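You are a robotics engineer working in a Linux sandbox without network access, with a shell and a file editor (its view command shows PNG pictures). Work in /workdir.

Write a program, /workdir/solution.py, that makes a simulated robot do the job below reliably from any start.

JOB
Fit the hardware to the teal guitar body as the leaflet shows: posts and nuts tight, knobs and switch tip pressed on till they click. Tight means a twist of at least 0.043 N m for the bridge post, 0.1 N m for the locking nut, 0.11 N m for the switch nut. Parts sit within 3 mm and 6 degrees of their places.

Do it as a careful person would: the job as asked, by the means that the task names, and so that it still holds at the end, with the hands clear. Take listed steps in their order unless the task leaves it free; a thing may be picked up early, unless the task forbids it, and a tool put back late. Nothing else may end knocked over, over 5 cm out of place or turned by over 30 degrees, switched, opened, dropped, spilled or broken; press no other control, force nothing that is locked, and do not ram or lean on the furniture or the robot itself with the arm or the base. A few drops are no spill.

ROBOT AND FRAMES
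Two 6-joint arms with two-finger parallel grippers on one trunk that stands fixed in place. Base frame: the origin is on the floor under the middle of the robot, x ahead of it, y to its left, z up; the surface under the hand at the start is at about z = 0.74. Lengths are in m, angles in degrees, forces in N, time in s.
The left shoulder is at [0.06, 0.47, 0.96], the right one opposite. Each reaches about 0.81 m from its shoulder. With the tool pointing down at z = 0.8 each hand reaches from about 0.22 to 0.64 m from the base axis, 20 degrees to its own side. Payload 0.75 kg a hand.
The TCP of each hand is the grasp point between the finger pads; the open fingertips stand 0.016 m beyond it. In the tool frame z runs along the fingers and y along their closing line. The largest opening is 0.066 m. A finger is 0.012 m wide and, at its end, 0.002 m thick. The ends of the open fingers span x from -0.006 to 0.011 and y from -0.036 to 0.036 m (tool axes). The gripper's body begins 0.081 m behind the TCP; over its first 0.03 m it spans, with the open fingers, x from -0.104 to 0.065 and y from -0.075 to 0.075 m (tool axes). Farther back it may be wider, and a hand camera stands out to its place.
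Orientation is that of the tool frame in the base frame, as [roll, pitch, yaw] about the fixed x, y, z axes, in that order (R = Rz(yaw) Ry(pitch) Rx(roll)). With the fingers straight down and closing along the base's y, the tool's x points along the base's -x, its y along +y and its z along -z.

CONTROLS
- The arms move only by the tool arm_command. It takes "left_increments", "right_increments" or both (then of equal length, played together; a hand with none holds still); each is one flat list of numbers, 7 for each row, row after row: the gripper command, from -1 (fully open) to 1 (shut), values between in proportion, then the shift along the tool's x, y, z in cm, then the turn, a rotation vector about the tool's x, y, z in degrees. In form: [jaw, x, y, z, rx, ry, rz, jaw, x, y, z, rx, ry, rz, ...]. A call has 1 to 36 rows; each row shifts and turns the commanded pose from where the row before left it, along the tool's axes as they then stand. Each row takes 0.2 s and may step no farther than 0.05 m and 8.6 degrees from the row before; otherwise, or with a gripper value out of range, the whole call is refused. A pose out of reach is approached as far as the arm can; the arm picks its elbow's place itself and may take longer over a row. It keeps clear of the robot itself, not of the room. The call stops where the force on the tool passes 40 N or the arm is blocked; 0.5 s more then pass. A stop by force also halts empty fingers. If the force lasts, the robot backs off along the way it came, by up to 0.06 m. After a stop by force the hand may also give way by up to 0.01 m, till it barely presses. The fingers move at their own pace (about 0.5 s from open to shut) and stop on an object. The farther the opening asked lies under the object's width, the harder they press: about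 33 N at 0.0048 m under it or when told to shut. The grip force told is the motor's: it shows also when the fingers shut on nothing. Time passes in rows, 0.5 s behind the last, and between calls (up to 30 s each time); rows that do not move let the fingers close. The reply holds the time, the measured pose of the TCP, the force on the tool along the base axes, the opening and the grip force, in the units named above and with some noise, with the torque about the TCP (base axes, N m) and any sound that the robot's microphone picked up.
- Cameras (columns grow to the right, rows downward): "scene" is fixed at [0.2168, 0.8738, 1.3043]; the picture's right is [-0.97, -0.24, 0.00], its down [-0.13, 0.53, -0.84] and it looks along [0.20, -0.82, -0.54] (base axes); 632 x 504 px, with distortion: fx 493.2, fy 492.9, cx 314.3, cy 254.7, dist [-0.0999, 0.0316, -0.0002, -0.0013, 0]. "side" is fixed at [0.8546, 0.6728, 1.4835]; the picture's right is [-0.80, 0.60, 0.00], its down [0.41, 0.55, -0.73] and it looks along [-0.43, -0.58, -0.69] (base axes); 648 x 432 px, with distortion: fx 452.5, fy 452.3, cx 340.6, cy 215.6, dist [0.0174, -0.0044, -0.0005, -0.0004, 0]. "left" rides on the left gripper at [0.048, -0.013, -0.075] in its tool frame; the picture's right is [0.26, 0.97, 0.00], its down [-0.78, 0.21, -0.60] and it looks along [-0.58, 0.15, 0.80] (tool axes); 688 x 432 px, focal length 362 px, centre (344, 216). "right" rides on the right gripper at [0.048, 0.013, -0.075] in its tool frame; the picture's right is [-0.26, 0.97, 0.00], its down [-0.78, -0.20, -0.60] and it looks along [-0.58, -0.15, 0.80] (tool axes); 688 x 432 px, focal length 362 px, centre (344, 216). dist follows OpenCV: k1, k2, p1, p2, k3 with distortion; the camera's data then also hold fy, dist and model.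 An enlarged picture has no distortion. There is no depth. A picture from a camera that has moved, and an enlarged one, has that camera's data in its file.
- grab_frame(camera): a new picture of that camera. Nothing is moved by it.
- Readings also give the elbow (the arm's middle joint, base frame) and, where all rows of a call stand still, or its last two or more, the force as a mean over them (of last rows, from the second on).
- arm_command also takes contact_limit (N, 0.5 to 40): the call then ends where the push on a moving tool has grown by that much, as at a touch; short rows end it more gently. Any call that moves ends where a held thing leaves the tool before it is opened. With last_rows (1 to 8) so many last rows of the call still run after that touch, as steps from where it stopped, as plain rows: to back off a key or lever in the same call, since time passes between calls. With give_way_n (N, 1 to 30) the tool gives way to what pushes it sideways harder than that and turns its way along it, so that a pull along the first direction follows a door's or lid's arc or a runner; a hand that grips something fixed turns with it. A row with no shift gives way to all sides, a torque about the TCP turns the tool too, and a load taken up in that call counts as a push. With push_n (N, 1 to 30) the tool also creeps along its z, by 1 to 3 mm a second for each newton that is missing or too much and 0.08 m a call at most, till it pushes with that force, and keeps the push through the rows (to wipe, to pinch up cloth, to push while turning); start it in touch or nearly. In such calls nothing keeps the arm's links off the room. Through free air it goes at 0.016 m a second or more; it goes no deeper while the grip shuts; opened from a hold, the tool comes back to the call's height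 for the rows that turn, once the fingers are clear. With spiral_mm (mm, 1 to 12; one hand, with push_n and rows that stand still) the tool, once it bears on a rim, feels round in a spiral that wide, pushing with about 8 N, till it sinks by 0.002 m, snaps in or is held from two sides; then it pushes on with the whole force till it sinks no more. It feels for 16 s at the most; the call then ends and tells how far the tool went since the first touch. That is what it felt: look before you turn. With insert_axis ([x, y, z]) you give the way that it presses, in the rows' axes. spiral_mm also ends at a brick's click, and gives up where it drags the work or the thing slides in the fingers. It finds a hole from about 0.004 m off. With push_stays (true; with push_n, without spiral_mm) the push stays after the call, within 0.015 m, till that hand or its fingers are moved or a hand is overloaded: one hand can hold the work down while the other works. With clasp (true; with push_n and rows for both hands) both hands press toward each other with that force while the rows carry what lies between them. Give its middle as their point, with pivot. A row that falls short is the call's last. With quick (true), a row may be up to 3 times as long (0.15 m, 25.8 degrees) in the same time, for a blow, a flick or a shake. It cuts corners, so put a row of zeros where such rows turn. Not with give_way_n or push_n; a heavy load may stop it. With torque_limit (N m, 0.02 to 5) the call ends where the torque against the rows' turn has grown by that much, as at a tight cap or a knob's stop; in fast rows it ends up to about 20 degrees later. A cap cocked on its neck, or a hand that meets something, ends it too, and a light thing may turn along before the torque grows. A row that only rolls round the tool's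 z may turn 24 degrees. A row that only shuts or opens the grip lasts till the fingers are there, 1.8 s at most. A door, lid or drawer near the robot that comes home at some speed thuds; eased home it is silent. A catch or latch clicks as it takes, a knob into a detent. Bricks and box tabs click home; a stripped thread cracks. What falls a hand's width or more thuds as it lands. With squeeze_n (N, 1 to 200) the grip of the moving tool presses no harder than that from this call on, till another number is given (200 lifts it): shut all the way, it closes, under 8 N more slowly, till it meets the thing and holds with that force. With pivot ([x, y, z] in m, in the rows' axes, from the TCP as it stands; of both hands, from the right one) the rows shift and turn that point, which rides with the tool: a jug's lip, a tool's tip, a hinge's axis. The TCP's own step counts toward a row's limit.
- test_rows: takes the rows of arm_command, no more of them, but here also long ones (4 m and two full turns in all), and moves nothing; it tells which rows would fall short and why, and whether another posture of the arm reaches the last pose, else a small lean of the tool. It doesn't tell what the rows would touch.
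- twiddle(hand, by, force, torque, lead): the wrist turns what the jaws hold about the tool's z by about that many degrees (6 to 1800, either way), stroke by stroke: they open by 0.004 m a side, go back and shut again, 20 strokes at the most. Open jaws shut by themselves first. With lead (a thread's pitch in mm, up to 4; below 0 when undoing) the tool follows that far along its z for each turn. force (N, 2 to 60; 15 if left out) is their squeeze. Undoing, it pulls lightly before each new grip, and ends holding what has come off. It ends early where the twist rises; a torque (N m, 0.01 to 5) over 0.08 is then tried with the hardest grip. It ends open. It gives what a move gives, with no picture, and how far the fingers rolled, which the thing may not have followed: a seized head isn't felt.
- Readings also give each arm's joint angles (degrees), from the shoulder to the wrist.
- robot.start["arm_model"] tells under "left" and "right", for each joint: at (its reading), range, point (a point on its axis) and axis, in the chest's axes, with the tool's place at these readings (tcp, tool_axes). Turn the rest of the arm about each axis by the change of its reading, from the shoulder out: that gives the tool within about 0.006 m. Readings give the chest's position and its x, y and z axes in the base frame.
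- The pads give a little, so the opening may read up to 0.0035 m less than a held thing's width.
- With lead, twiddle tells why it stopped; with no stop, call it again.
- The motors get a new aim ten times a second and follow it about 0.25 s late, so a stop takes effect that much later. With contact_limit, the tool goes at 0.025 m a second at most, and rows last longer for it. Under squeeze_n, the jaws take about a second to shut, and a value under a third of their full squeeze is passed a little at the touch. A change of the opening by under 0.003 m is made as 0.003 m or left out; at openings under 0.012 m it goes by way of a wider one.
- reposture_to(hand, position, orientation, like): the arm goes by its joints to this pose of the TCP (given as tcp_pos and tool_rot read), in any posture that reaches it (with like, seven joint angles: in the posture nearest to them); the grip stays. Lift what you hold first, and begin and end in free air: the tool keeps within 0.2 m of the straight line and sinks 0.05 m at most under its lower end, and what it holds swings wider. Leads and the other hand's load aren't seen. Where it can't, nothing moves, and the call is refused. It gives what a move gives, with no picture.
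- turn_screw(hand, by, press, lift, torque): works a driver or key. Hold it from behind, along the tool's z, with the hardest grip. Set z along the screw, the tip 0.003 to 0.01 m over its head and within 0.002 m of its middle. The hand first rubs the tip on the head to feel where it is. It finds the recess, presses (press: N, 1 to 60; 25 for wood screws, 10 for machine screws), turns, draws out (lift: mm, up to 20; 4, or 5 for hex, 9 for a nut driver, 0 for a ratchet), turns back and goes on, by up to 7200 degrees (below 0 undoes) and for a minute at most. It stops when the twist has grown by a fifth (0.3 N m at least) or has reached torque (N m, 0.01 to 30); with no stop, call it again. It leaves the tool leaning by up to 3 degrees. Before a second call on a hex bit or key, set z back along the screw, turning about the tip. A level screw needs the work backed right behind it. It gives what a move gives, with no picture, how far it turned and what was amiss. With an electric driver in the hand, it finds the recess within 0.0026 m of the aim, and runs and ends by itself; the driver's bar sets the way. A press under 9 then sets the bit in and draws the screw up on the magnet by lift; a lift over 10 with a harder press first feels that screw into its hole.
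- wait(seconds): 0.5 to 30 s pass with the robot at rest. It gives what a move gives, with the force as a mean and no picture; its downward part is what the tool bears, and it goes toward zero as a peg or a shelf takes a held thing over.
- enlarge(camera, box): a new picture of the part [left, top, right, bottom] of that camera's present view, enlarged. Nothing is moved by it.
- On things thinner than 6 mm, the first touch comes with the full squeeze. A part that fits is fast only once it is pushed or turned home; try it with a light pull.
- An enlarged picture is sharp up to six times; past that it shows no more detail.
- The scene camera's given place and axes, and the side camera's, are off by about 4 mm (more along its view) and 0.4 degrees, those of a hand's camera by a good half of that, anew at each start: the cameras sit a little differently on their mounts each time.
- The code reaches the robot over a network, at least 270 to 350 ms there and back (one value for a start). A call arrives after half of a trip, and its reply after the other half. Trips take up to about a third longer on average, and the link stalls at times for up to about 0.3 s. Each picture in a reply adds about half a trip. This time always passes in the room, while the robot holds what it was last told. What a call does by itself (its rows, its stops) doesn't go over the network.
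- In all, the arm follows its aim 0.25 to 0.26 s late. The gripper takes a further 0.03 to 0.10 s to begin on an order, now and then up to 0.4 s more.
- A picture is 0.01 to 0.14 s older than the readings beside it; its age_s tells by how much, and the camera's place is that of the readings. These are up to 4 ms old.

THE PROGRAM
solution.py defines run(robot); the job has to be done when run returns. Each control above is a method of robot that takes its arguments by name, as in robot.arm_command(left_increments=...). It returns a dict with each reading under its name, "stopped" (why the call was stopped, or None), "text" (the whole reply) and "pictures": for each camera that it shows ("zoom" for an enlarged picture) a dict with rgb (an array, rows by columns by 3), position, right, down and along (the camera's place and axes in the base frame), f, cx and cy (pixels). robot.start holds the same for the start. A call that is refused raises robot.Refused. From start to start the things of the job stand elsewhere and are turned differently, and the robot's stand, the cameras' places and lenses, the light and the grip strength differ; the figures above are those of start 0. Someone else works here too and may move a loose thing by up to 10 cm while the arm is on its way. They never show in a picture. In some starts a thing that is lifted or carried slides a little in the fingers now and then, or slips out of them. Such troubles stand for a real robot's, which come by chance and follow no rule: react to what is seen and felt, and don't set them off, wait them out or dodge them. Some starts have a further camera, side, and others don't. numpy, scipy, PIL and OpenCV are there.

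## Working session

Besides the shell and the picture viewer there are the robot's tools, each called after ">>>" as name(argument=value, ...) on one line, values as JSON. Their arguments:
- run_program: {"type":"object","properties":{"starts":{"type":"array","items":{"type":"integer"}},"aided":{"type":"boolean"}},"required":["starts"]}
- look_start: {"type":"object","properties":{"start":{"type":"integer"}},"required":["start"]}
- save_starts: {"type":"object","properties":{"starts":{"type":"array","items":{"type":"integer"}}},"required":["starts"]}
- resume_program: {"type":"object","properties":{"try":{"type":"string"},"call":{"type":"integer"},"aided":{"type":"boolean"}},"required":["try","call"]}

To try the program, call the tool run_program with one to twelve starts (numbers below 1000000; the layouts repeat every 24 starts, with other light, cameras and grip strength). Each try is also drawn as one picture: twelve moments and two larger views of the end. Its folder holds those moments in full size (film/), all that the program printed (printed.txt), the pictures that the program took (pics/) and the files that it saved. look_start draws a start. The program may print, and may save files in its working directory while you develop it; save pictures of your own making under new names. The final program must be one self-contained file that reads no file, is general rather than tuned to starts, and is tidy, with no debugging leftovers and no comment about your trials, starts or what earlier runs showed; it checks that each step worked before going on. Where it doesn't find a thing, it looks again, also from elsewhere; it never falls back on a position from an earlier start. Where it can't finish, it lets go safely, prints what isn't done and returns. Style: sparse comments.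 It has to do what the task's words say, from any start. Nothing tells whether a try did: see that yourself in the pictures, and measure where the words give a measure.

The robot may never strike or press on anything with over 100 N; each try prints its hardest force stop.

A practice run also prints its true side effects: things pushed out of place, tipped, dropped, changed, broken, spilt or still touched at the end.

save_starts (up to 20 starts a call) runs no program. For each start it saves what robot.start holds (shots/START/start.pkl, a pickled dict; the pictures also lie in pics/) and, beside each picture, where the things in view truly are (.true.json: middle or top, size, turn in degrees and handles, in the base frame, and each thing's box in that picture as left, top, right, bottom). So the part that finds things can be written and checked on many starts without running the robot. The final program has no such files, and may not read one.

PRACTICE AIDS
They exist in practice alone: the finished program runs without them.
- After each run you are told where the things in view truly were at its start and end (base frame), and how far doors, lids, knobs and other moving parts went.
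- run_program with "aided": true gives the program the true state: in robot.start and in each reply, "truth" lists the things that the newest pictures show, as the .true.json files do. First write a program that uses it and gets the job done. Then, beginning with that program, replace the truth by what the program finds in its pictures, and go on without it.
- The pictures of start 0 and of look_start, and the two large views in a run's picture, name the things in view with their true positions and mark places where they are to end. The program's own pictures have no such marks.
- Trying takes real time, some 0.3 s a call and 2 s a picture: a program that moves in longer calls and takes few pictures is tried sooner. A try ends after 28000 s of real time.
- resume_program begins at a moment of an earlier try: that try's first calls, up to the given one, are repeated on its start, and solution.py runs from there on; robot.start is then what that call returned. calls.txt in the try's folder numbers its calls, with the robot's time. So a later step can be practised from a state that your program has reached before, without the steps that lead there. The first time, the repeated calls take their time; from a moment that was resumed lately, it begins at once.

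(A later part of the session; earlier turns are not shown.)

```bash
cd /workdir; wc -l src/*.py dev/*.py; cat dev/build.sh; cat dev/devrun.py; cat dev/state.py; cat src/p1_core.py
```

```text
   396 src/p1_core.py
   242 src/p2_vision.py
    99 src/p3_models.py
   161 src/p4_calibrate.py
   196 src/p5_world.py
   122 src/p6_motion.py
   195 src/p7_find.py
   180 src/p8_plan.py
   236 src/p9_skills.py
   108 src/pA_job.py
    87 dev/ba.py
    47 dev/base0.py
   209 dev/core.py
    72 dev/crude.py
    37 dev/devrun.py
    18 dev/e1.py
    43 dev/e2.py
    32 dev/e3.py
    20 dev/e4.py
    46 dev/fiterr.py
    56 dev/kin.py
    13 dev/mont.py
   106 dev/off.py
    27 dev/ortho.py
    29 dev/shape.py
    15 dev/state.py
    38 dev/x1.py
     8 dev/x2.py
  2838 total
#!/bin/bash
cd /workdir; cat src/p*.py dev/devrun.py "$@" > solution.py; python -m py_compile solution.py && wc -l solution.py

# ---- dev harness
import pickle, time, traceback
np.set_printoptions(precision=2, suppress=True, linewidth=200)
CAL = {18: ([0.23,0.35,-0.19,0.05,0.00,-2.76,1.92,-0.90,0.45,-0.06,-0.17,0.08],[0.26,0.06,0.08,-1.54,0.74,0.15,5.41,1.06,-2.84,0.08,0.02,0.01])}
OUT = open('out.txt', 'w')
SHOTS, LOG = [], []
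NOW = [0., 0]
def say(*a):
    print('[%d %.0fs]' % (NOW[1], NOW[0]), *a, file=OUT, flush=True)
def setcal(b, n):
    for arm, c in zip(b.arms, CAL[n]):
        arm.offset = rad(c[:6]); arm.mount = np.r_[np.array(c[6:9]) / 1000, rad(c[9:])]
def keep(name, pic, **kw):
    cv2.imwrite('s%03d_%s.jpg' % (len(SHOTS), name), pic.rgb[:, :, ::-1], [cv2.IMWRITE_JPEG_QUALITY, 97])
    SHOTS.append(dict(name=name, p=pic.pose.p, R=pic.pose.R, f=pic.f, c=pic.c, q=pic.q, side=pic.arm.side, opening=pic.opening, tool=(pic.tool.p, pic.tool.R), call=NOW[1], fingers=pic.fingers, **kw))
    return pic
_call = Bot.call
def call(self, name, **kw):
    aims = [a.aim.copy() for a in self.arms]
    r = _call(self, name, **kw)
    NOW[1] += 1
    NOW[0] = r.get('clock', NOW[0])
    LOG.append(dict(name=name, kw=kw, r={k: v for k, v in r.items() if k not in ('pictures',)}, aims=aims, qs=[a.q.copy() for a in self.arms], n=NOW[1]))
    extra = [l for l in r.get('text', '').split('\n') if l and not l.startswith(('clock', 'left_', 'right_', 'chest', 'truth')) and 'joints allow' not in l]
    if extra and name not in ('enlarge', 'grab_frame'): say('   >>', name, ' | '.join(extra)[:400])
    return r
Bot.call = call
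def dump():
    pickle.dump(LOG, open('log.pkl', 'wb')); pickle.dump(SHOTS, open('shots.pkl', 'wb'))
def run(robot):
    try:
        main(robot)
    except Exception:
        say(traceback.format_exc())
    finally:
        dump()
import base64, zlib
def save_state(w):
    P = lambda p: None if p is None else (p.p, p.R)
    arms = w.bot.arms
    return zlib.compress(pickle.dumps(dict(cal=[np.r_[a.offset, a.mount] for a in arms], body=P(w.body), mat=P(w.mat), hull=w.hull, front=w.front,
        parts=[(p.kind.name, P(p.pose), P(p.grip), p.last, p.fitted, p.moved) for p in w.parts], held=[w.parts.index(a.held) if a.held else None for a in arms], jaw=[a.jaw for a in arms], aim=[a.aim for a in arms], bias=[a.bias for a in arms])))
def load_state(bot, blob):
    d = pickle.loads(zlib.decompress(blob)); P = lambda p: None if p is None else Pose(*p)
    kinds = {k.name: k for k in globals().values() if isinstance(k, Kind)}
    w = World.__new__(World); w.bot, w.chart, w.hull, w.front, w.parts = bot, Chart(0, MM), d['hull'], d['front'], []
    for name, pose, grip, last, fitted, moved in d['parts']:
        p = Part(kinds[name], P(pose)); p.grip, p.last, p.fitted, p.moved = P(grip), last, fitted, moved; w.parts.append(p)
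    for a, c, h in zip(bot.arms, d['cal'], d['held']): a.offset, a.mount, a.held = c[:6], c[6:], None if h is None else w.parts[h]
    w.build(P(d['body']), P(d['mat'])); w.saved = d
    return w
"""Fits the hardware to the teal guitar body in the order of the leaflet."""
import itertools

import cv2
import numpy as np
from scipy.sparse import coo_matrix
from scipy.sparse.csgraph import connected_components
from scipy.spatial.distance import cdist
from scipy.spatial.transform import Rotation

MM = 0.001
UP = np.array([0., 0., 1.])
JOINTS = [0, 1, 3, 4, 5, 6]
WIDE = 0.066
BENCH = 0.74
rad, deg, norm = np.radians, np.degrees, np.linalg.norm


class Trouble(Exception):
    """A step did not work and may be tried again."""


def require(condition, complaint):
    if not condition:
        raise Trouble(complaint)


# ---------------------------------------------------------------- geometry

def unit(v):
    v = np.asarray(v, float)
    return v / np.maximum(norm(v, axis=-1, keepdims=True), 1e-12)


def turn(v):
    return Rotation.from_rotvec(v).as_matrix()


def rotvec(R):
    return Rotation.from_matrix(R).as_rotvec()


def about(k, angle):
    c, s = np.cos(angle), np.sin(angle)
    i, j = (k + 1) % 3, (k + 2) % 3
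    R = np.zeros(np.shape(angle) + (3, 3))
    R[..., k, k], R[..., i, i], R[..., j, j], R[..., j, i], R[..., i, j] = 1, c, c, s, -s
    return R


def flip(R):
    return np.swapaxes(R, -1, -2)


def apply(R, v):
    return (R @ np.asarray(v, float)[..., None])[..., 0]


def square(M):
    U, _, V = np.linalg.svd(M)
    return U @ V


def heading(a):
    return np.array([np.cos(rad(a)), np.sin(rad(a)), 0.])


def bearing(v):
    return deg(np.arctan2(v[..., 1], v[..., 0]))


def wrap(a):
    return (a + 180) % 360 - 180


def angle_between(a, b):
    return deg(np.arccos(np.clip(np.sum(unit(a) * unit(b), -1), -1, 1)))


def hand_axes(yaw=0., lean=0., roll=0.):
    """Fingers down and swung forward by lean, the camera looking toward the bearing yaw."""
    return about(2, rad(yaw)) @ about(0, rad(roll)) @ about(1, rad(180 - np.asarray(lean, float)))


class Pose:
    def __init__(self, p=(0, 0, 0), R=np.eye(3)):
        self.p, self.R = np.array(p, float), np.array(R, float)

    def __matmul__(self, other):
        if isinstance(other, Pose):
            return Pose(self.p + apply(self.R, other.p), self.R @ other.R)
        return self.p + apply(self.R, other)

    def __add__(self, shift):
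        return Pose(self.p + shift, self.R)

    def __getitem__(self, i):
        shape = np.broadcast_shapes(self.p.shape[:-1], self.R.shape[:-2])
        return Pose(np.broadcast_to(self.p, shape + (3,))[i], np.broadcast_to(self.R, shape + (3, 3))[i])

    @property
    def inv(self):
        return Pose(-apply(flip(self.R), self.p), flip(self.R))

    @property
    def axis(self):
        return self.R[..., 2]

    def turned(self, R, point):
        return Pose(point + apply(R, self.p - point), R @ self.R)


# ---------------------------------------------------------------- pictures

def gradients(rgb):
    gx, gy = (cv2.Sobel(rgb, cv2.CV_32F, *d, scale=1 / 8) for d in ((1, 0), (0, 1)))
    return np.dstack([cv2.transform(a * b, np.full((1, 3), 1 / 3)) for a, b in ((gx, gx), (gx, gy), (gy, gy))])


class Picture:
    copies = {}

    def __init__(self, rgb, f, centre, pose):
        self.rgb, self.f, self.c, self.pose = rgb, f, np.array(centre, float), pose
        self.fingers, self.levels = [], {}

    def project(self, X):
        c = (np.asarray(X) - self.pose.p) @ self.pose.R
        return c[..., :2] / np.maximum(c[..., 2:], 1e-4) * self.f + self.c

    def ray(self, uv):
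        uv = (np.asarray(uv, float) - self.c) / self.f
        return np.concatenate([uv, np.ones_like(uv[..., :1])], -1) @ self.pose.R.T

    def on_level(self, uv, z):
        d = self.ray(uv)
        return self.pose.p + d * (z - self.pose.p[2]) / np.minimum(d[..., 2:], -1e-3)

    def grain(self, X):
        """Size of a pixel at X."""
        return max((X - self.pose.p) @ self.pose.axis, 0.02) / self.f

    def free(self):
        """Mask of what the fingers leave in view."""
        if 'free' not in self.levels:
            mask = np.zeros(self.rgb.shape[:2], np.uint8)
            mask[2:-2, 2:-2] = 1
            for corners in self.fingers:
                uv = np.clip(corners[:, :2] / np.maximum(corners[:, 2:], 5 * MM) * self.f + self.c, -3e4, 3e4)
                cv2.fillConvexPoly(mask, cv2.convexHull(uv.astype(np.int32)), 0)
            self.levels['free'] = mask
        return self.levels['free']

    def sees(self, X):
        uv = np.round(self.project(X)).astype(int)
        h, w = self.rgb.shape[:2]
        return self.free()[np.clip(uv[..., 1], 0, h - 1), np.clip(uv[..., 0], 0, w - 1)] > 0

    def shrunk(self, factor):
        """A smaller copy that carries its colour gradients; the latest copies are kept."""
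        key = self, max(0, int(round(2 * np.log2(factor))))
        small = self.copies.pop(key, None)
        if small is None:
            s = 2 ** (-key[1] / 2)
            whole = max(1, int(0.5 / s))
            rows, columns = np.array(self.rgb.shape[:2]) // whole
            coarse = cv2.resize(self.rgb[:rows * whole, :columns * whole].astype(np.float32), (columns, rows), interpolation=cv2.INTER_AREA)
            blurred, shift = cv2.GaussianBlur(coarse, (0, 0), 0.8 / s / whole), s * (whole - 1) / 2
            frame, size = np.array([[s * whole, 0, shift], [0, s * whole, shift]]), (int(self.rgb.shape[1] * s), int(self.rgb.shape[0] * s))
            small = Picture(cv2.warpAffine(blurred, frame, size, borderMode=cv2.BORDER_REPLICATE), self.f * s, self.c * s, None)
            small.fingers, small.tensor = self.fingers, gradients(small.rgb)
            while sum(p.rgb.size for p in self.copies.values()) > 3e6 or len(self.copies) > 60:
                del self.copies[next(iter(self.copies))]
        small.pose, self.copies[key] = self.pose, small
        return small


# ---------------------------------------------------------------- arms

class Arm:
    LOW = rad([-120, -60, 22, -140, 14, -167])
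    HIGH = rad([120, 66, 150, 140, 122, 167])

    def __init__(self, bot, side):
        self.bot, self.side, self.sign = bot, side, 1 if side == 'right' else -1
        start = bot.robot.start
        model = start['arm_model'][side]
        points, q = np.array(model['point']), rad(model['at'])[JOINTS]
        self.shoulder = points[1] + start['chest position']
        upper = points[3] - points[1]
        self.links = norm(upper), norm(points[5] - points[3]), norm(model['tcp'] - points[5])
        self.crank = np.arctan2(upper @ heading(deg(self.sign * q[0])), upper[2]) - q[1]
        tool = Pose(np.add(model['tcp'], start['chest position']), square(np.array(model['tool_axes']).T))
        self.lens = tool.inv @ camera_pose(start['pictures'][side])
        self.offset, self.mount = np.zeros(6), np.zeros(6)
        self.jaw, self.held = -1., None
        self.read(start)
        self.aim, self.bias = self.q.copy(), np.zeros((2, 6))

    def skeleton(self, q):
        swing = about(2, self.sign * q[..., 0])
        elbow = self.shoulder + self.links[0] * (swing @ about(1, q[..., 1] + self.crank))[..., 2]
        R = swing @ about(1, q[..., 1] + q[..., 2])
        wrist = elbow + self.links[1] * R[..., 2]
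        R = R @ about(2, self.sign * q[..., 3]) @ about(1, q[..., 4]) @ about(2, self.sign * q[..., 5])
        return elbow, wrist, Pose(wrist + self.links[2] * R[..., 2], R)

    def forward(self, q):
        return self.skeleton(np.asarray(q))[2]

    def inverse(self, pose):
        a, b, c = self.links
        w = pose.p - c * pose.axis - self.shoulder
        swing, d = np.arctan2(w[..., 1], w[..., 0]), norm(w, axis=-1)
        bend = np.arccos(np.clip((d * d - a * a - b * b) / (2 * a * b), -1, 1))
        lift = np.arccos(w[..., 2] / d) - np.arctan2(b * np.sin(bend), a + b * np.cos(bend))
        M = flip(about(2, swing) @ about(1, lift + bend)) @ pose.R
        return np.stack([self.sign * swing, lift - self.crank, bend + self.crank,
                         self.sign * np.arctan2(M[..., 1, 2], M[..., 0, 2]), np.arccos(np.clip(M[..., 2, 2], -1, 1)),
                         self.sign * np.arctan2(M[..., 2, 1], -M[..., 2, 0])], -1)

    def tool(self, q=None):
        """Where the tool truly is at these readings."""
        return self.forward((self.q if q is None else q) + self.offset)

    def solve(self, pose):
        return self.inverse(pose) - self.offset

    def room(self, q):
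        """Degrees to the nearest joint limit."""
        return deg(np.minimum(q - self.LOW, self.HIGH - q).min(-1))

    def eye(self):
        return Pose(self.lens.p + self.mount[:3], turn(self.mount[3:]) @ self.lens.R)

    def jacobian(self, q):
        here, there = self.forward(q), self.forward(q + 1e-5 * np.eye(6))
        return np.c_[there.p - here.p, rotvec(there.R @ here.R.T)].T / 1e-5

    def read(self, reply):
        s = self.side
        q = rad(reply[s + '_joint angles'])[JOINTS]
        pose = self.forward(q)
        seen = Rotation.from_euler('xyz', reply[s + '_tool_rot'], degrees=True).as_matrix()
        weight = np.array([8, 8, 8, 1, 1, 1.])
        miss = np.r_[reply[s + '_tcp_pos'] - pose.p, rotvec(seen @ pose.R.T)]
        A = np.vstack([self.jacobian(q) * weight[:, None], np.eye(6)])
        self.q = q + np.linalg.lstsq(A, np.r_[miss * weight, np.zeros(6)], rcond=None)[0]
        self.opening, self.squeeze = reply[s + '_opening'], reply[s + '_grip_force']
        self.force = np.array(reply.get(s + '_mean force', reply[s + '_contact_force']))
        self.torque = np.array(reply[s + '_torque'])

    def rows(self, path):
        """Tool increments along a list of joint aims; a number in the list sets the jaw's opening."""
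        rows = []
        for q in path:
            if np.ndim(q) == 0:
                self.jaw = float(np.clip(1 - 2 * q / WIDE, -1, 1))
                continue
            n = 1
            while True:
                poses = self.forward(np.linspace(self.aim, q, n + 1))
                steps = poses[:-1].inv @ poses[1:]
                if norm(steps.p, axis=1).max() < 0.049 and deg(norm(rotvec(steps.R), axis=1)).max() < 8.5:
                    break
                n += 1
            rows += np.c_[np.full(n, self.jaw), steps.p * 100, deg(rotvec(steps.R))].tolist()
            self.aim = np.array(q)
        return rows

    def play(self, path, **options):
        rows = self.rows(path)
        for i in range(0, len(rows), 36):
            reply = self.bot.call('arm_command', **{self.side + '_increments': np.ravel(rows[i:i + 36]).tolist()}, **options)
            if reply['stopped'] or self.side + ' hand out of reach' in reply['text']:
                self.jaw = rows[i:i + 36][-1][0]
                self.relax()
                break
        return reply

    def relax(self):
        """Sets the aim anew, so that it just holds the arm where it is."""
        self.aim = self.q + self.lags(self.q).mean(0)
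        pose = self.forward(self.aim)
        self.bot.call('reposture_to', hand=self.side, position=pose.p.tolist(), like=np.insert(deg(self.aim), 2, 0).tolist(),
                      orientation=Rotation.from_matrix(pose.R).as_euler('xyz', degrees=True).tolist())

    def lags(self, q):
        """How far each joint's aim must lead to turn it down and to turn it up, for sag and friction."""
        reach = norm((self.skeleton(q)[1] - self.shoulder)[:2])
        sag = rad([0, -0.32 - 1.9 * reach, -0.55, 0, -0.12, 0])
        friction = rad([0.31, 0.42 + 0.85 * reach, 0.38, 0.1, 0.1, 0.3])
        return np.array([sag - friction, sag + friction]) + self.bias

    def strain(self):
        """How far the aim lies beyond the tool, more than sag and friction account for."""
        lead = self.aim - self.q
        return self.jacobian(self.q)[:3] @ (lead - np.clip(lead, *self.lags(self.q)))

    def learn(self, before, gain):
        moved = np.array([self.q - before < -rad(0.08), self.q - before > rad(0.08)])
        miss = np.clip(self.aim - self.q - self.lags(self.q), -rad(0.5), rad(0.5)) * moved
        self.bias = self.bias + gain * (0.6 * miss + 0.4 * miss.sum(0))

    def move(self, goals, gain=0., rest=1, **options):
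        """Goes through joint goals, aiming ahead of each; a number among them sets the jaw's opening."""
        path, before, last, lead = [], self.q, self.q, self.aim - self.q
        for goal in goals:
            if np.ndim(goal):
                down, up = self.lags(goal)
                lead = np.where(abs(goal - last) < rad(0.03), np.clip(lead, down, up), np.where(goal > last, up, down))
                before, last, goal = last, goal, goal + lead
            path.append(goal)
        reply = self.play(path + [last + lead] * rest, **options)
        if not reply['stopped']:
            self.learn(self.q - (last - before) * 3, gain)
        return reply

    def nudge(self, point, shift, way, gain=0.6, give=1.5 * MM):
        """Shifts a point of the tool without turning the aim, which keeps the robot's own solver steady.

        The three big joints are aimed through their dead bands; along way the point may miss by about give."""
        J = self.jacobian(self.aim)
        follow = np.vstack([np.eye(3), -np.linalg.solve(J[3:, 3:], J[3:, :3])])
        J = self.jacobian(self.q + self.offset)
        J = J[:3] + np.cross(J[3:].T, self.tool().R @ point).T
        weight = (np.eye(3) - np.outer(way, way)) / (0.3 * MM) + np.outer(way, way) / give
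        down, up = self.lags(self.q)[:, :3]
        lead = np.clip((self.aim - self.q)[:3], down, up)
        steps, best = np.linspace(-1, 1, 121) * (rad(2.2) + 4 * norm(shift)), np.zeros(3)
        for joints in ([0], [1, 2], [0], [1, 2]):
            aims = np.tile(best, (len(steps) ** len(joints), 1))
            aims[:, joints] = np.stack(np.meshgrid(*[steps] * len(joints)), -1).reshape(-1, len(joints))
            dq = aims @ follow.T
            dq[:, :3] = lead + aims - np.clip(lead + aims, down, up)
            doubt = (aims - dq[:, :3]) / (up - down) * (0.3 + 1.2 * (dq[:, :3] != 0))
            best = aims[(np.sum(((dq @ J.T - shift) @ weight) ** 2, 1) + np.sum(doubt ** 2 * (0.5, 4, 1.5), 1)).argmin()]
        here, before = self.forward(self.aim), self.q
        aim = self.inverse(Pose(self.forward(self.aim + follow @ best).p, here.R))
        reply = self.play(np.linspace(self.aim, aim, 3 + int(norm(shift) / (3 * MM)))[1:])
        if not reply['stopped']:
            self.learn(before, gain)
        return reply

    def grip(self, opening, **options):
        return self.play([opening, self.aim], **options)

    def look(self, at=None, half=0., at_load=False):
        """A picture from the hand camera, enlarged to half a height of half round the point at."""
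        if at is None:
            data = self.bot.call('grab_frame', camera=self.side)['pictures'][self.side]
        else:
            c = (self.tool() @ self.eye()).inv @ at
            c[2] = max(c[2], 0.03)
            h = np.clip(half * 362 / c[2], 36, 215)
            w = h * 688 / 432
            u, v = np.clip(344 + 362 * c[0] / c[2], w, 688 - w), np.clip(216 + 362 * c[1] / c[2], h, 432 - h)
            box = [float(x) for x in (u - w, v - h, u + w, v + h)]
            data = self.bot.call('enlarge', camera=self.side, box=box)['pictures']['zoom']
        self.q = self.inverse(camera_pose(data) @ self.lens.inv)
        picture = Picture(data['rgb'], data['f'], (data['cx'] - 0.5, data['cy'] - 0.5), None)
        picture.arm, picture.q, picture.opening, picture.fingers = self, self.q.copy(), self.opening, self.masks(not at_load)
        return self.place_picture(picture)

    def place_picture(self, picture):
        picture.tool = self.tool(picture.q)
        picture.pose = picture.tool @ self.eye()
        return picture

    def masks(self, load=True):
        """Corners of what stands in the camera's view, in its frame."""
        return [self.eye().inv @ corners for corners in finger_hulls(self.opening) + self.load() * load]

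    def load(self):
        return [self.held.grip @ self.held.kind.shape.corners] if self.held else []


def camera_pose(data):
    return Pose(data['position'], square(np.array([data['right'], data['down'], data['along']]).T))


class Bot:
    def __init__(self, robot):
        self.robot, self.calls = robot, 0
        self.left, self.right = self.arms = Arm(self, 'left'), Arm(self, 'right')

    def call(self, name, **arguments):
        reply = getattr(self.robot, name)(**arguments)
        self.calls += 1
        if 'clock' in reply:
            for arm in self.arms:
                arm.read(reply)
        return reply

    def nearer(self, X):
        return min(self.arms, key=lambda arm: norm(X - arm.shoulder))
```

```bash
cd /workdir; cat src/p3_models.py src/p5_world.py
```

```text
# ---------------------------------------------------------------- shapes

PAD = np.array([3.3, 0, 16.4]) * MM


def blade(depth):
    """Corners of a finger's section at a depth from its end, in mm, for the finger on the tool's +y side."""
    return [(x, y, 16.4 - depth) for x in (-1.8 - 0.355 * depth, 8.3 + 0.19 * depth) for y in (0.09 * depth, 1.5 + 0.47 * depth)]


def both_fingers(points, opening):
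    return [np.array(points) * MM * (1, side, 1) + (0, side * opening / 2, 0) for side in (-1, 1)]


def finger_hulls(opening):
    knuckle = [(x, y, z) for x, z in ((16, -28), (25, -40), (29, -46), (29, -56), (-24, -50), (0, -62)) for y in (4.5, 28)]
    return both_fingers(blade(-0.4) + blade(66), opening - 0.5 * MM) + both_fingers(knuckle, opening)


def box(x, y, z, step):
    axes = [np.linspace(a, b, 2 + int((b - a) / step)) for a, b in (x, y, z)]
    points = np.array(list(itertools.product(*axes)))
    return points[((points == points.min(0)) | (points == points.max(0))).any(1)]


FINGERTIP = np.vstack([resample(np.array(blade(d))[[0, 1, 3, 2]], 2.8)[0] for d in (0, 2, 5, 8, 12, 16, 21, 26)] + [blade(0)])
FINGER = np.vstack([blade(d) for d in range(0, 67, 11)] + [box((-24, 29), (5, 28), (-56, -46), 14), [(25, 16, -40)]])
HAND = MM * np.vstack([box((-25, 25), (-76, 76), (-105, -79), 16), box((-104, -25), (-25, 25), (-140, -97), 16),
                       box((-22, 22), (-34, 34), (-24, 1), 15) @ about(1, rad(-37)).T + (48, 0, -75),
                       box((-30, 30), (-35, 35), (-230, -130), 30)])

POST = Turned([(0, 0), (1.8, 0), (2.7, 1.3), (2.7, 8), (7.9, 8), (7.9, 12), (2, 12), (2, 20.4), (1, 22), (0, 22)], (2, 7))
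SPACER = Turned([(4.2, 0), (7, 0), (7, 7.6), (6.6, 8), (4.2, 8), (3.5, 7.3), (3.5, 0.7)])
NUT = Turned([(4.2, 0), (7.9, 0), (7.9, 8.8), (7, 10.8), (0, 12), (0, 8), (3.3, 8), (3.3, 0.8)])
KNOB = Turned([(4.2, 0), (12.4, 0), (12.4, 10.4), (11.5, 13.1), (7.6, 14), (0, 14), (0, 9), (3.3, 9), (3.3, 0.8)])
TIP = Turned([(2.9, 0), (4.4, 0), (4.4, 8.5), (4.75, 12.7), (3.4, 15.5), (0, 16.3), (0, 8), (2.1, 8), (2.1, 0.8)], (3,))
WASHER = Turned([(6.5, 0), (17, 0), (17, 1.5), (16.7, 1.8), (6.8, 1.8), (6.4, 1.4)])
SWITCH_NUT = Turned([(7, 0), (9.4, 0), (9.4, 5.7), (9.1, 6), (7, 6), (6.3, 5.3), (6.3, 0.7)])
TAILPIECE = Flat(oblong(0, 0, 11, 100.6, 18, 9), circle(-41, 0, 11, 3.7), circle(41, 0, 11, 3.7), oblong(0, 0, 11, 59.4, 16.2, 3),
                 tiers=[oblong(0, 0, 15, 54.4, 11.1, 1.5)])
BRIDGE = Flat(oblong(0, 0, 9, 86.6, 13.7, 6.85), circle(-37, 0, 9, 2.6), circle(37, 0, 9, 2.6), oblong(0, 0, 9, 62.6, 8.8, 0.01),
              *[oblong(10.4 * i - 26, 2.1 - 2.1 * (i % 3), 12, 8.6, 2.8, 0.3) for i in range(6)])
PICKUP = Flat(oblong(0, 0, 25.2, 70, 38, 3), *[circle(10.2 * i - 25.5, y, 26, 2.3) for i in range(6) for y in (-9, 9)],
              tiers=[oblong(0, 0, 26, 68.4, 36.4, 2.5)])
RING = Flat(oblong(0, 0, 8, 89, 46, 3), oblong(0, 0, 8, 72, 40.2, 3.5), oblong(0, 0, 7.3, 70.7, 38.9, 3.2),
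            walls=[oblong(0, 0, 0, 89, 46, 3), oblong(0, 0, 0, 70.7, 38.9, 3.2)[::-1]])
GUARD_OUTLINE = 1.008 * np.array([
    (63.6, -4.9), (63.1, 2.3), (61.9, 9.7), (60.6, 14.5), (58.9, 17.9), (56.1, 19), (52.5, 19.7), (44, 20.6), (24.4, 21.5),
    (4.3, 21.9), (-17.6, 21.9), (-31.3, 21.6), (-44, 20.9), (-53.3, 19.8), (-56.9, 18.9), (-58.9, 17.8), (-60.2, 13.4),
    (-59.7, 7.9), (-58.3, 3.7), (-56.1, -0.3), (-53.7, -3.4), (-49.1, -7.8), (-44.4, -11.1), (-36.7, -14.3), (-30.3, -16),
    (-18.6, -18.1), (-2, -20.2), (22.5, -22.6), (38.9, -24.2), (46.1, -24.3), (53.4, -23), (57.2, -21.2), (61, -17.4),
    (62.7, -13.7), (63.5, -9.4)])
GUARD = Flat(level(GUARD_OUTLINE, 3), circle(-46, 4.3, 3, 2.5), circle(46, -4.3, 3, 2.5), walls=[level(GUARD_OUTLINE, 0)])

BUSHING = Turned([(3.25, 0), (5.75, 0), (5.75, 2.5), (5.3, 3), (4.3, 3), (3.25, 1.8)], (0,))
STUD = Turned([(0, 0), (2.9, 0), (2.9, 23.8), (2, 25), (0, 25)])
SHAFT = Turned([(0, 2.5), (3, 2.5), (3, 11.3), (2, 13), (0, 13)], (2,))
HEXAGON = Flat(circle(0, 0, 2.5, 6.25, 6))
POT = Group((SHAFT, (0, 0, 0)), (HEXAGON, (0, 0, 0)))
GUARD_PIN = Turned([(0, 0), (5, 0), (5, 8), (2, 8), (2, 13.5), (1.05, 15.2), (0, 15.2)], (4,))
SWITCH = Turned([(0, 0), (6, 0), (6, 4.4), (5, 5.5), (5, 7), (1.8, 7), (1.8, 19.8), (1, 21), (0, 21)], (5, 6))
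CAVITY = Drawn(oblong(0, 0, 0, 71, 39.2, 3.1))
SOCKET = Turned([(3.5, 0), (6, 0), (6, 9.8), (5.8, 10), (4.2, 10), (3.5, 9.3)])

# The body's own frame lies on its top between the bushings, with y toward its tail.
BODY_OUTLINE = level([
    (-113, 153), (-128, 140), (-144, 116), (-150, 97), (-153, 80), (-153, 50), (-146, 21), (-134, -7), (-114, -36), (-105, -57),
    (-103, -78), (-106, -104), (-118, -146), (-121, -166), (-121, -183), (-116, -195), (-108, -204), (-101, -206), (-91, -206),
    (-71, -194), (-54, -195), (-42, -204), (-35, -220), (-30, -243), (26, -243), (57, -253), (77, -253), (94, -248), (103, -241),
    (112, -230), (117, -217), (118, -202), (113, -176), (93, -126), (91, -115), (92, -98), (97, -77), (102, -67), (133, -21),
    (147, 11), (151, 29), (152, 60), (149, 77), (140, 98), (131, 112), (116, 125), (97, 136), (72, 144), (-8, 159), (-45, 165),
    (-72, 165), (-97, 160)], 0) + (1.2, -0.6, 0)
BODY_DEPTH = 49 * MM
BUSHINGS = [(37, 0, 0), (-37, 0, 0)]
STUDS = [(41, 44, 0), (-41, 44, 0)]
POTS = [(-74, 126, 0), (-110, 88, 0), (-118, 37, 0), (-98, -11, 0)]
GUARD_PINS = [(-70, -62, 0), (-78, -154, 0)]
CAVITIES = [(0, -46, 0), (0, -144, 0)]
SWITCHES = [(76, -209, 0)]
HOLLOWS = [*[oblong(x, y, -11, 71, 39, 3) for x, y, z in CAVITIES], oblong(0, -211, -16, 58, 72, 3)]
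FIXTURES = [(shape, at) for shape, places in ((BUSHING, BUSHINGS), (STUD, STUDS), (POT, POTS), (GUARD_PIN, GUARD_PINS),
                                              (CAVITY, CAVITIES), (SWITCH, SWITCHES)) for at in places]
BODY = Group((Drawn(BODY_OUTLINE), (0, 0, 0)), *[(CAVITY, at) for at in CAVITIES], *[(BUSHING, at) for at in BUSHINGS],
             *[(HEXAGON, at) for at in POTS])

# The mat's own frame lies on its top under the washer's stand.
MAT_OUTLINE = oblong(0, 56, 0, 290, 170, 0.1)
MAT_DEPTH = 10 * MM
SOCKETS = [(-58, 0, 0), (-116, 0, 0)]
MAT = Drawn(MAT_OUTLINE, circle(0, 0, 9.8, 17), circle(58, 0, 14, 9.3), *[circle(x, y, 10, 6) for x, y, z in SOCKETS])
MAT_SOLIDS = [*[(SOCKET, at) for at in SOCKETS], (Flat(circle(0, 0, 8, 11), tiers=[circle(0, 0, 10, 5)]), (0, 0, 0)),
              (Flat(circle(0, 0, 8, 9), tiers=[circle(0, 0, 12, 5)]), (58, 0, 0)), (Flat(circle(0, 0, 8, 2)), (116, 0, 0)),
              *[(Flat(circle(0, 0, 7, 3)), (x, y, 0)) for x in (0, 58) for y in (56, 112)]]
MAT_MARKS = [*[(SOCKET, at) for at in SOCKETS], (WASHER, (0, 0, 8)), (SWITCH_NUT, (58, 0, 8))]
CRADLE_PEG = Flat(circle(0, 0, -16, 7))
BODY_SOLIDS = [*[(shape, at) for shape, at in FIXTURES if isinstance(shape, Turned)], *[(s, at) for s in (SHAFT, HEXAGON) for at in POTS],
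               *[(CRADLE_PEG, at) for at in ((0, 162, 0), (-110, 162, 0), (91, 146, 0), (-131, -22, 0), (70, -256, 0))]]


# ---------------------------------------------------------------- plan views

class Chart:
    """A grid on a level over the bench; rows run along x and columns along y."""

    def __init__(self, z, cell, low=(0.1, -0.9), high=(0.9, 0.752)):
        self.z, self.cell, self.low = z, cell, np.array(low)
        self.shape = tuple(np.round((np.array(high) - low) / cell).astype(int))

    def point(self, index):
        xy = self.low + np.asarray(index) * self.cell
        return np.concatenate([xy, np.full_like(xy[..., :1], self.z)], -1)

    def index(self, X):
        cells = np.round((np.asarray(X)[..., :2] - self.low) / self.cell).astype(int)
        return np.clip(cells[..., 0], 0, self.shape[0] - 1), np.clip(cells[..., 1], 0, self.shape[1] - 1)

    def inside(self, curve, margin=0.):
        corners = [np.stack(self.index(curve)[::-1], 1).astype(np.int32)]
        mask = cv2.fillPoly(np.zeros(self.shape, np.uint8), corners, 1)
        return cv2.polylines(mask, corners, True, int(margin >= 0), 1 + int(2 * abs(margin) / self.cell)) > 0

    def warp(self, picture, image):
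        K = np.array([[picture.f, 0, picture.c[0]], [0, picture.f, picture.c[1]], [0, 0, 1]])
        frame = np.c_[(0, self.cell, 0), (self.cell, 0, 0), self.point((0, 0)) - picture.pose.p]
        return cv2.warpPerspective(image, K @ picture.pose.R.T @ frame, self.shape[::-1], flags=cv2.INTER_LINEAR | cv2.WARP_INVERSE_MAP)

    def steepness(self, picture):
        """For each cell the cosine of the angle that the picture sees it under, or 0."""
        x, y = (self.low[k] + np.arange(self.shape[k], dtype=np.float32) * self.cell - picture.pose.p[k] for k in (0, 1))
        x, y, z = x[:, None], y[None], self.z - picture.pose.p[2]
        ahead = x * picture.pose.axis[0] + y * picture.pose.axis[1] + z * picture.pose.axis[2] > 0
        return np.float32(max(-z, 0) / np.sqrt(x * x + y * y + z * z) * ahead * (self.warp(picture, picture.free() * 255) > 250))

    def gather(self, pictures):
        """Sums up the edges that the pictures show on this level."""
        total, weights = np.zeros((*self.shape, 3), np.float32), np.full(self.shape, 0.01, np.float32)
        for picture in pictures:
            weight = cv2.erode(self.steepness(picture), np.ones((5, 5))) ** 6
            if weight.max() > 0.01:
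                small = picture.shrunk(self.cell / 1.5 / MM)
                tensor = gradients(cv2.GaussianBlur(self.warp(small, small.rgb), (0, 0), 0.5))
                total += tensor * (weight / (tensor[..., 0] + tensor[..., 2] + 30))[..., None]
                weights += weight
        self.tensor = total / weights[..., None]
        return self

    def seek(self, shape, z, count, turns=1):
        """The best level poses for a shape with that many equal turns, from the gathered edges."""
        points, tangents = shape.edges(UP, 2.5 * self.cell)
        reach = int(norm(points, axis=1).max() / self.cell) + 2
        maps = [edge_strength(self.tensor, np.cos(a), np.sin(a)) for a in np.arange(12) * np.pi / 12]
        clutter = cv2.blur(np.mean(maps, 0).astype(np.float32), (9, 9))
        maps = [np.pad(np.float32(m - clutter), reach) for m in maps]
        best, yaws = np.zeros((2, *self.shape), np.float32)
        for yaw in np.arange(0, 2 * np.pi / turns, 1.6 / reach):
            total, R = np.zeros(self.shape, np.float32), about(2, yaw)
            kinds = np.round(-bearing(tangents @ R.T) / 15).astype(int) % 12
            for k, (i, j, _) in zip(kinds, np.round(points @ R.T / self.cell).astype(int) + reach):
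                total += maps[k][i:i + self.shape[0], j:j + self.shape[1]]
            yaws[total > best] = yaw
            best = np.maximum(best, total)
        return [Pose((*self.point(at)[:2], z), about(2, yaws[at])) for at in peaks(best, reach // 3)[:count]]


def peaks(score, radius, least=0.):
    found = np.argwhere((score >= cv2.dilate(score, disc(radius))) & (score > least))
    return sorted(map(tuple, found), key=lambda at: -score[at])


def disc(radius):
    return cv2.getStructuringElement(cv2.MORPH_ELLIPSE, (2 * int(radius) + 1,) * 2)


def best_views(pictures, X, count):
    shown = [p for p in pictures if p.sees(X)]
    return sorted(shown, key=lambda p: norm(p.pose.p - X) + norm((p.pose.p - X)[:2]))[:count]


# ---------------------------------------------------------------- the room

def tint(rgb):
    """Two hue coordinates and the brightness, all logarithmic."""
    logs = np.log(cv2.blur(rgb, (3, 3)) + np.float32(8))
    return cv2.transform(logs, np.array([[1, -1, 0], [0, 1, -1], [0.33, 0.33, 0.33]]))


def bare_masks(pictures, body, mat):
    """For each picture of one camera, the pixels that show the body, the mat or the main colour of a stretch of bench."""
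    chart, table = Chart(0, 4 * MM), body.p[2] - BODY_DEPTH
    x, y, _ = np.moveaxis(chart.point(np.dstack(np.indices(chart.shape))) - body.p, 2, 0)
    outline = body @ (BODY_OUTLINE * MM)
    on_body, on_mat = chart.inside(outline), chart.inside(mat @ (MAT_OUTLINE * MM), 0.008)
    stretches = [(chart.inside(outline, 0.06) & ~chart.inside(outline, 0.03), x < 1, 0.12),
                 ((abs(x) < 0.15) & (abs(y - 0.5) < 0.08), y > 0.37, 0.07), ((abs(x) < 0.2) & (y < -0.78), y < -0.65, 0.15)]
    pixels = np.dstack(np.indices(pictures[0].rgb.shape[:2])[::-1, ::2, ::2])
    views = [(tint(p.rgb)[::2, ::2], p.free()[::2, ::2] > 0, chart.index(p.on_level(pixels, table))) for p in pictures]
    usual = [np.median(np.vstack([c[free & sample[at]] for c, free, at in views] + [[(9, 9, 9)]]), 0) for sample, _, _ in stretches]
    for picture, (colour, free, at) in zip(pictures, views):
        bare = on_body[chart.index(picture.on_level(pixels, body.p[2]))] | on_mat[at]
        for (_, stretch, leeway), c in zip(stretches, usual):
            bare |= stretch[at] & (norm((colour - c)[..., :2], axis=2) < leeway) & (abs(colour[..., 2] - c[2] + 0.25) < 0.65)
        mask = cv2.morphologyEx(cv2.morphologyEx(np.uint8(free & bare) * 255, cv2.MORPH_OPEN, disc(2)), cv2.MORPH_CLOSE, disc(2))
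        yield cv2.resize(mask, picture.rgb.shape[1::-1])


def carve(pictures, body, mat):
    """Heights of whatever stands about: a place is clear from where the bench can be seen through it."""
    table = body.p[2] - BODY_DEPTH
    groups = [[p for p in pictures if p.arm is arm] for arm in dict.fromkeys(p.arm for p in pictures)]
    masks = [pair for group in groups for pair in zip(group, bare_masks(group, body, mat))]
    chart = Chart(0, 4 * MM)
    heights = np.full(chart.shape, 1.1, np.float32)
    for chart.z in table + np.array([220, 190, 160, 135, 115, 100, 85, 70, 55, 40, 28, 16, 0]) * MM:
        votes = sum((chart.warp(p, mask) > 200) * (chart.steepness(p) > 0.35) for p, mask in masks)
        heights[votes >= 2] = chart.z
    bare = cv2.morphologyEx(np.uint8(heights < table + MM), cv2.MORPH_OPEN, disc(4))
    rows = bare.argmax(0)[bare.any(0)]
    front = int(np.percentile(rows, 30))
    heights[:front + 3] = table
    return cv2.morphologyEx(heights, cv2.MORPH_OPEN, disc(2)), chart.point((front, 0))[0]


class World:
    """What stands on the bench, as maps of heights: floor holds what things can lie on, ground all that stays put."""

    def __init__(self, bot, body, mat, pictures):
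        self.bot, self.parts, self.chart = bot, [], Chart(0, MM)
        self.hull, self.front = carve(pictures, body, mat)
        self.build(body, mat)

    def support(self, X):
        return max(float(self.floor[self.chart.index(X)]), self.table)

    def clear_away(self, shape, pose):
        """Takes a thing that is known by its shape out of the unknown obstacles."""
        self.hull[Chart(0, 4 * MM).inside(footprint(shape, pose), 0.014)] = 0

    def stamp(self, heights, points):
        np.maximum.at(heights, self.chart.index(points), np.float32(points[:, 2]))

    def build(self, body, mat):
        self.body, self.mat, self.table = body, mat, body.p[2] - BODY_DEPTH
        chart, outline = self.chart, body @ (BODY_OUTLINE * MM)
        self.floor = np.full(chart.shape, self.table, np.float32)
        self.floor[:chart.index((self.front + 0.01, 0))[0]] -= 0.1
        self.floor[:, chart.index(mat @ (0, 0.145, 0))[1]:] -= 2 * MM
        self.floor[chart.inside(outline, 0.014)] = self.table + 7 * MM
        self.floor[chart.inside(mat @ (MAT_OUTLINE * MM))] = mat.p[2]
        self.floor[chart.inside(outline)] = body.p[2]
        for hollow in HOLLOWS:
            self.floor[chart.inside(body @ (hollow * MM))] = body.p[2] + hollow[0, 2] * MM
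        clutter = cv2.resize(self.hull, chart.shape[::-1], interpolation=cv2.INTER_NEAREST)
        clutter[chart.inside(outline, 0.015) | chart.inside(mat @ (MAT_OUTLINE * MM))] = 0
        self.ground = np.maximum(np.maximum(clutter, self.floor), np.float32(self.table))
        for pose, things in ((body, BODY_SOLIDS), (mat, MAT_SOLIDS)):
            for shape, at in things:
                self.stamp(self.ground, pose @ (shape.cloud + np.array(at) * MM))
        self.ground[:chart.index((0.19, 0))[0]] = self.table + 0.03
        for arm in self.bot.arms:
            self.ground[chart.inside(circle(*arm.shoulder, 0.11))] = arm.shoulder[2] + 0.04

    def obstacles(self, without=None):
        heights = self.ground.copy()
        for part in self.parts:
            if part is not without and part.pose is not None:
                self.stamp(heights, part.pose @ part.kind.shape.cloud)
        return Obstacles(self.chart, heights)


def footprint(shape, pose):
    return cv2.convexHull(np.float32(pose @ shape.corners)[:, :2].copy())[:, 0]


class Obstacles:
    def __init__(self, chart, heights):
        self.chart = chart
        self.close, self.near = cv2.dilate(heights, disc(1)), cv2.dilate(heights, disc(3))
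        self.wide = cv2.dilate(heights, np.ones((15, 15), np.uint8))
        self.far = cv2.dilate(heights, np.ones((45, 45), np.uint8))

    def gap(self, heights, poses, points):
        """For each pose, the least height of these points over a map."""
        X = np.float32(points) @ np.float32(flip(poses.R)) + np.float32(poses.p)[:, None]
        return (X[..., 2] - heights[self.chart.index(X)]).min(1)

    def hand_gap(self, poses, opening, load=()):
        """The least height of the whole hand and its load over things, with a wide berth."""
        points = np.vstack([HAND, *both_fingers(FINGER, opening), *load])
        return self.gap(self.far, poses, points)

    def hides(self, X, eye):
        along = X[..., None, :] + unit(eye - X)[..., None, :] * np.array([0.022, 0.035, 0.05, 0.07, 0.1])[:, None]
        return (along[..., 2] < self.near[self.chart.index(along)]).any(-1)
```

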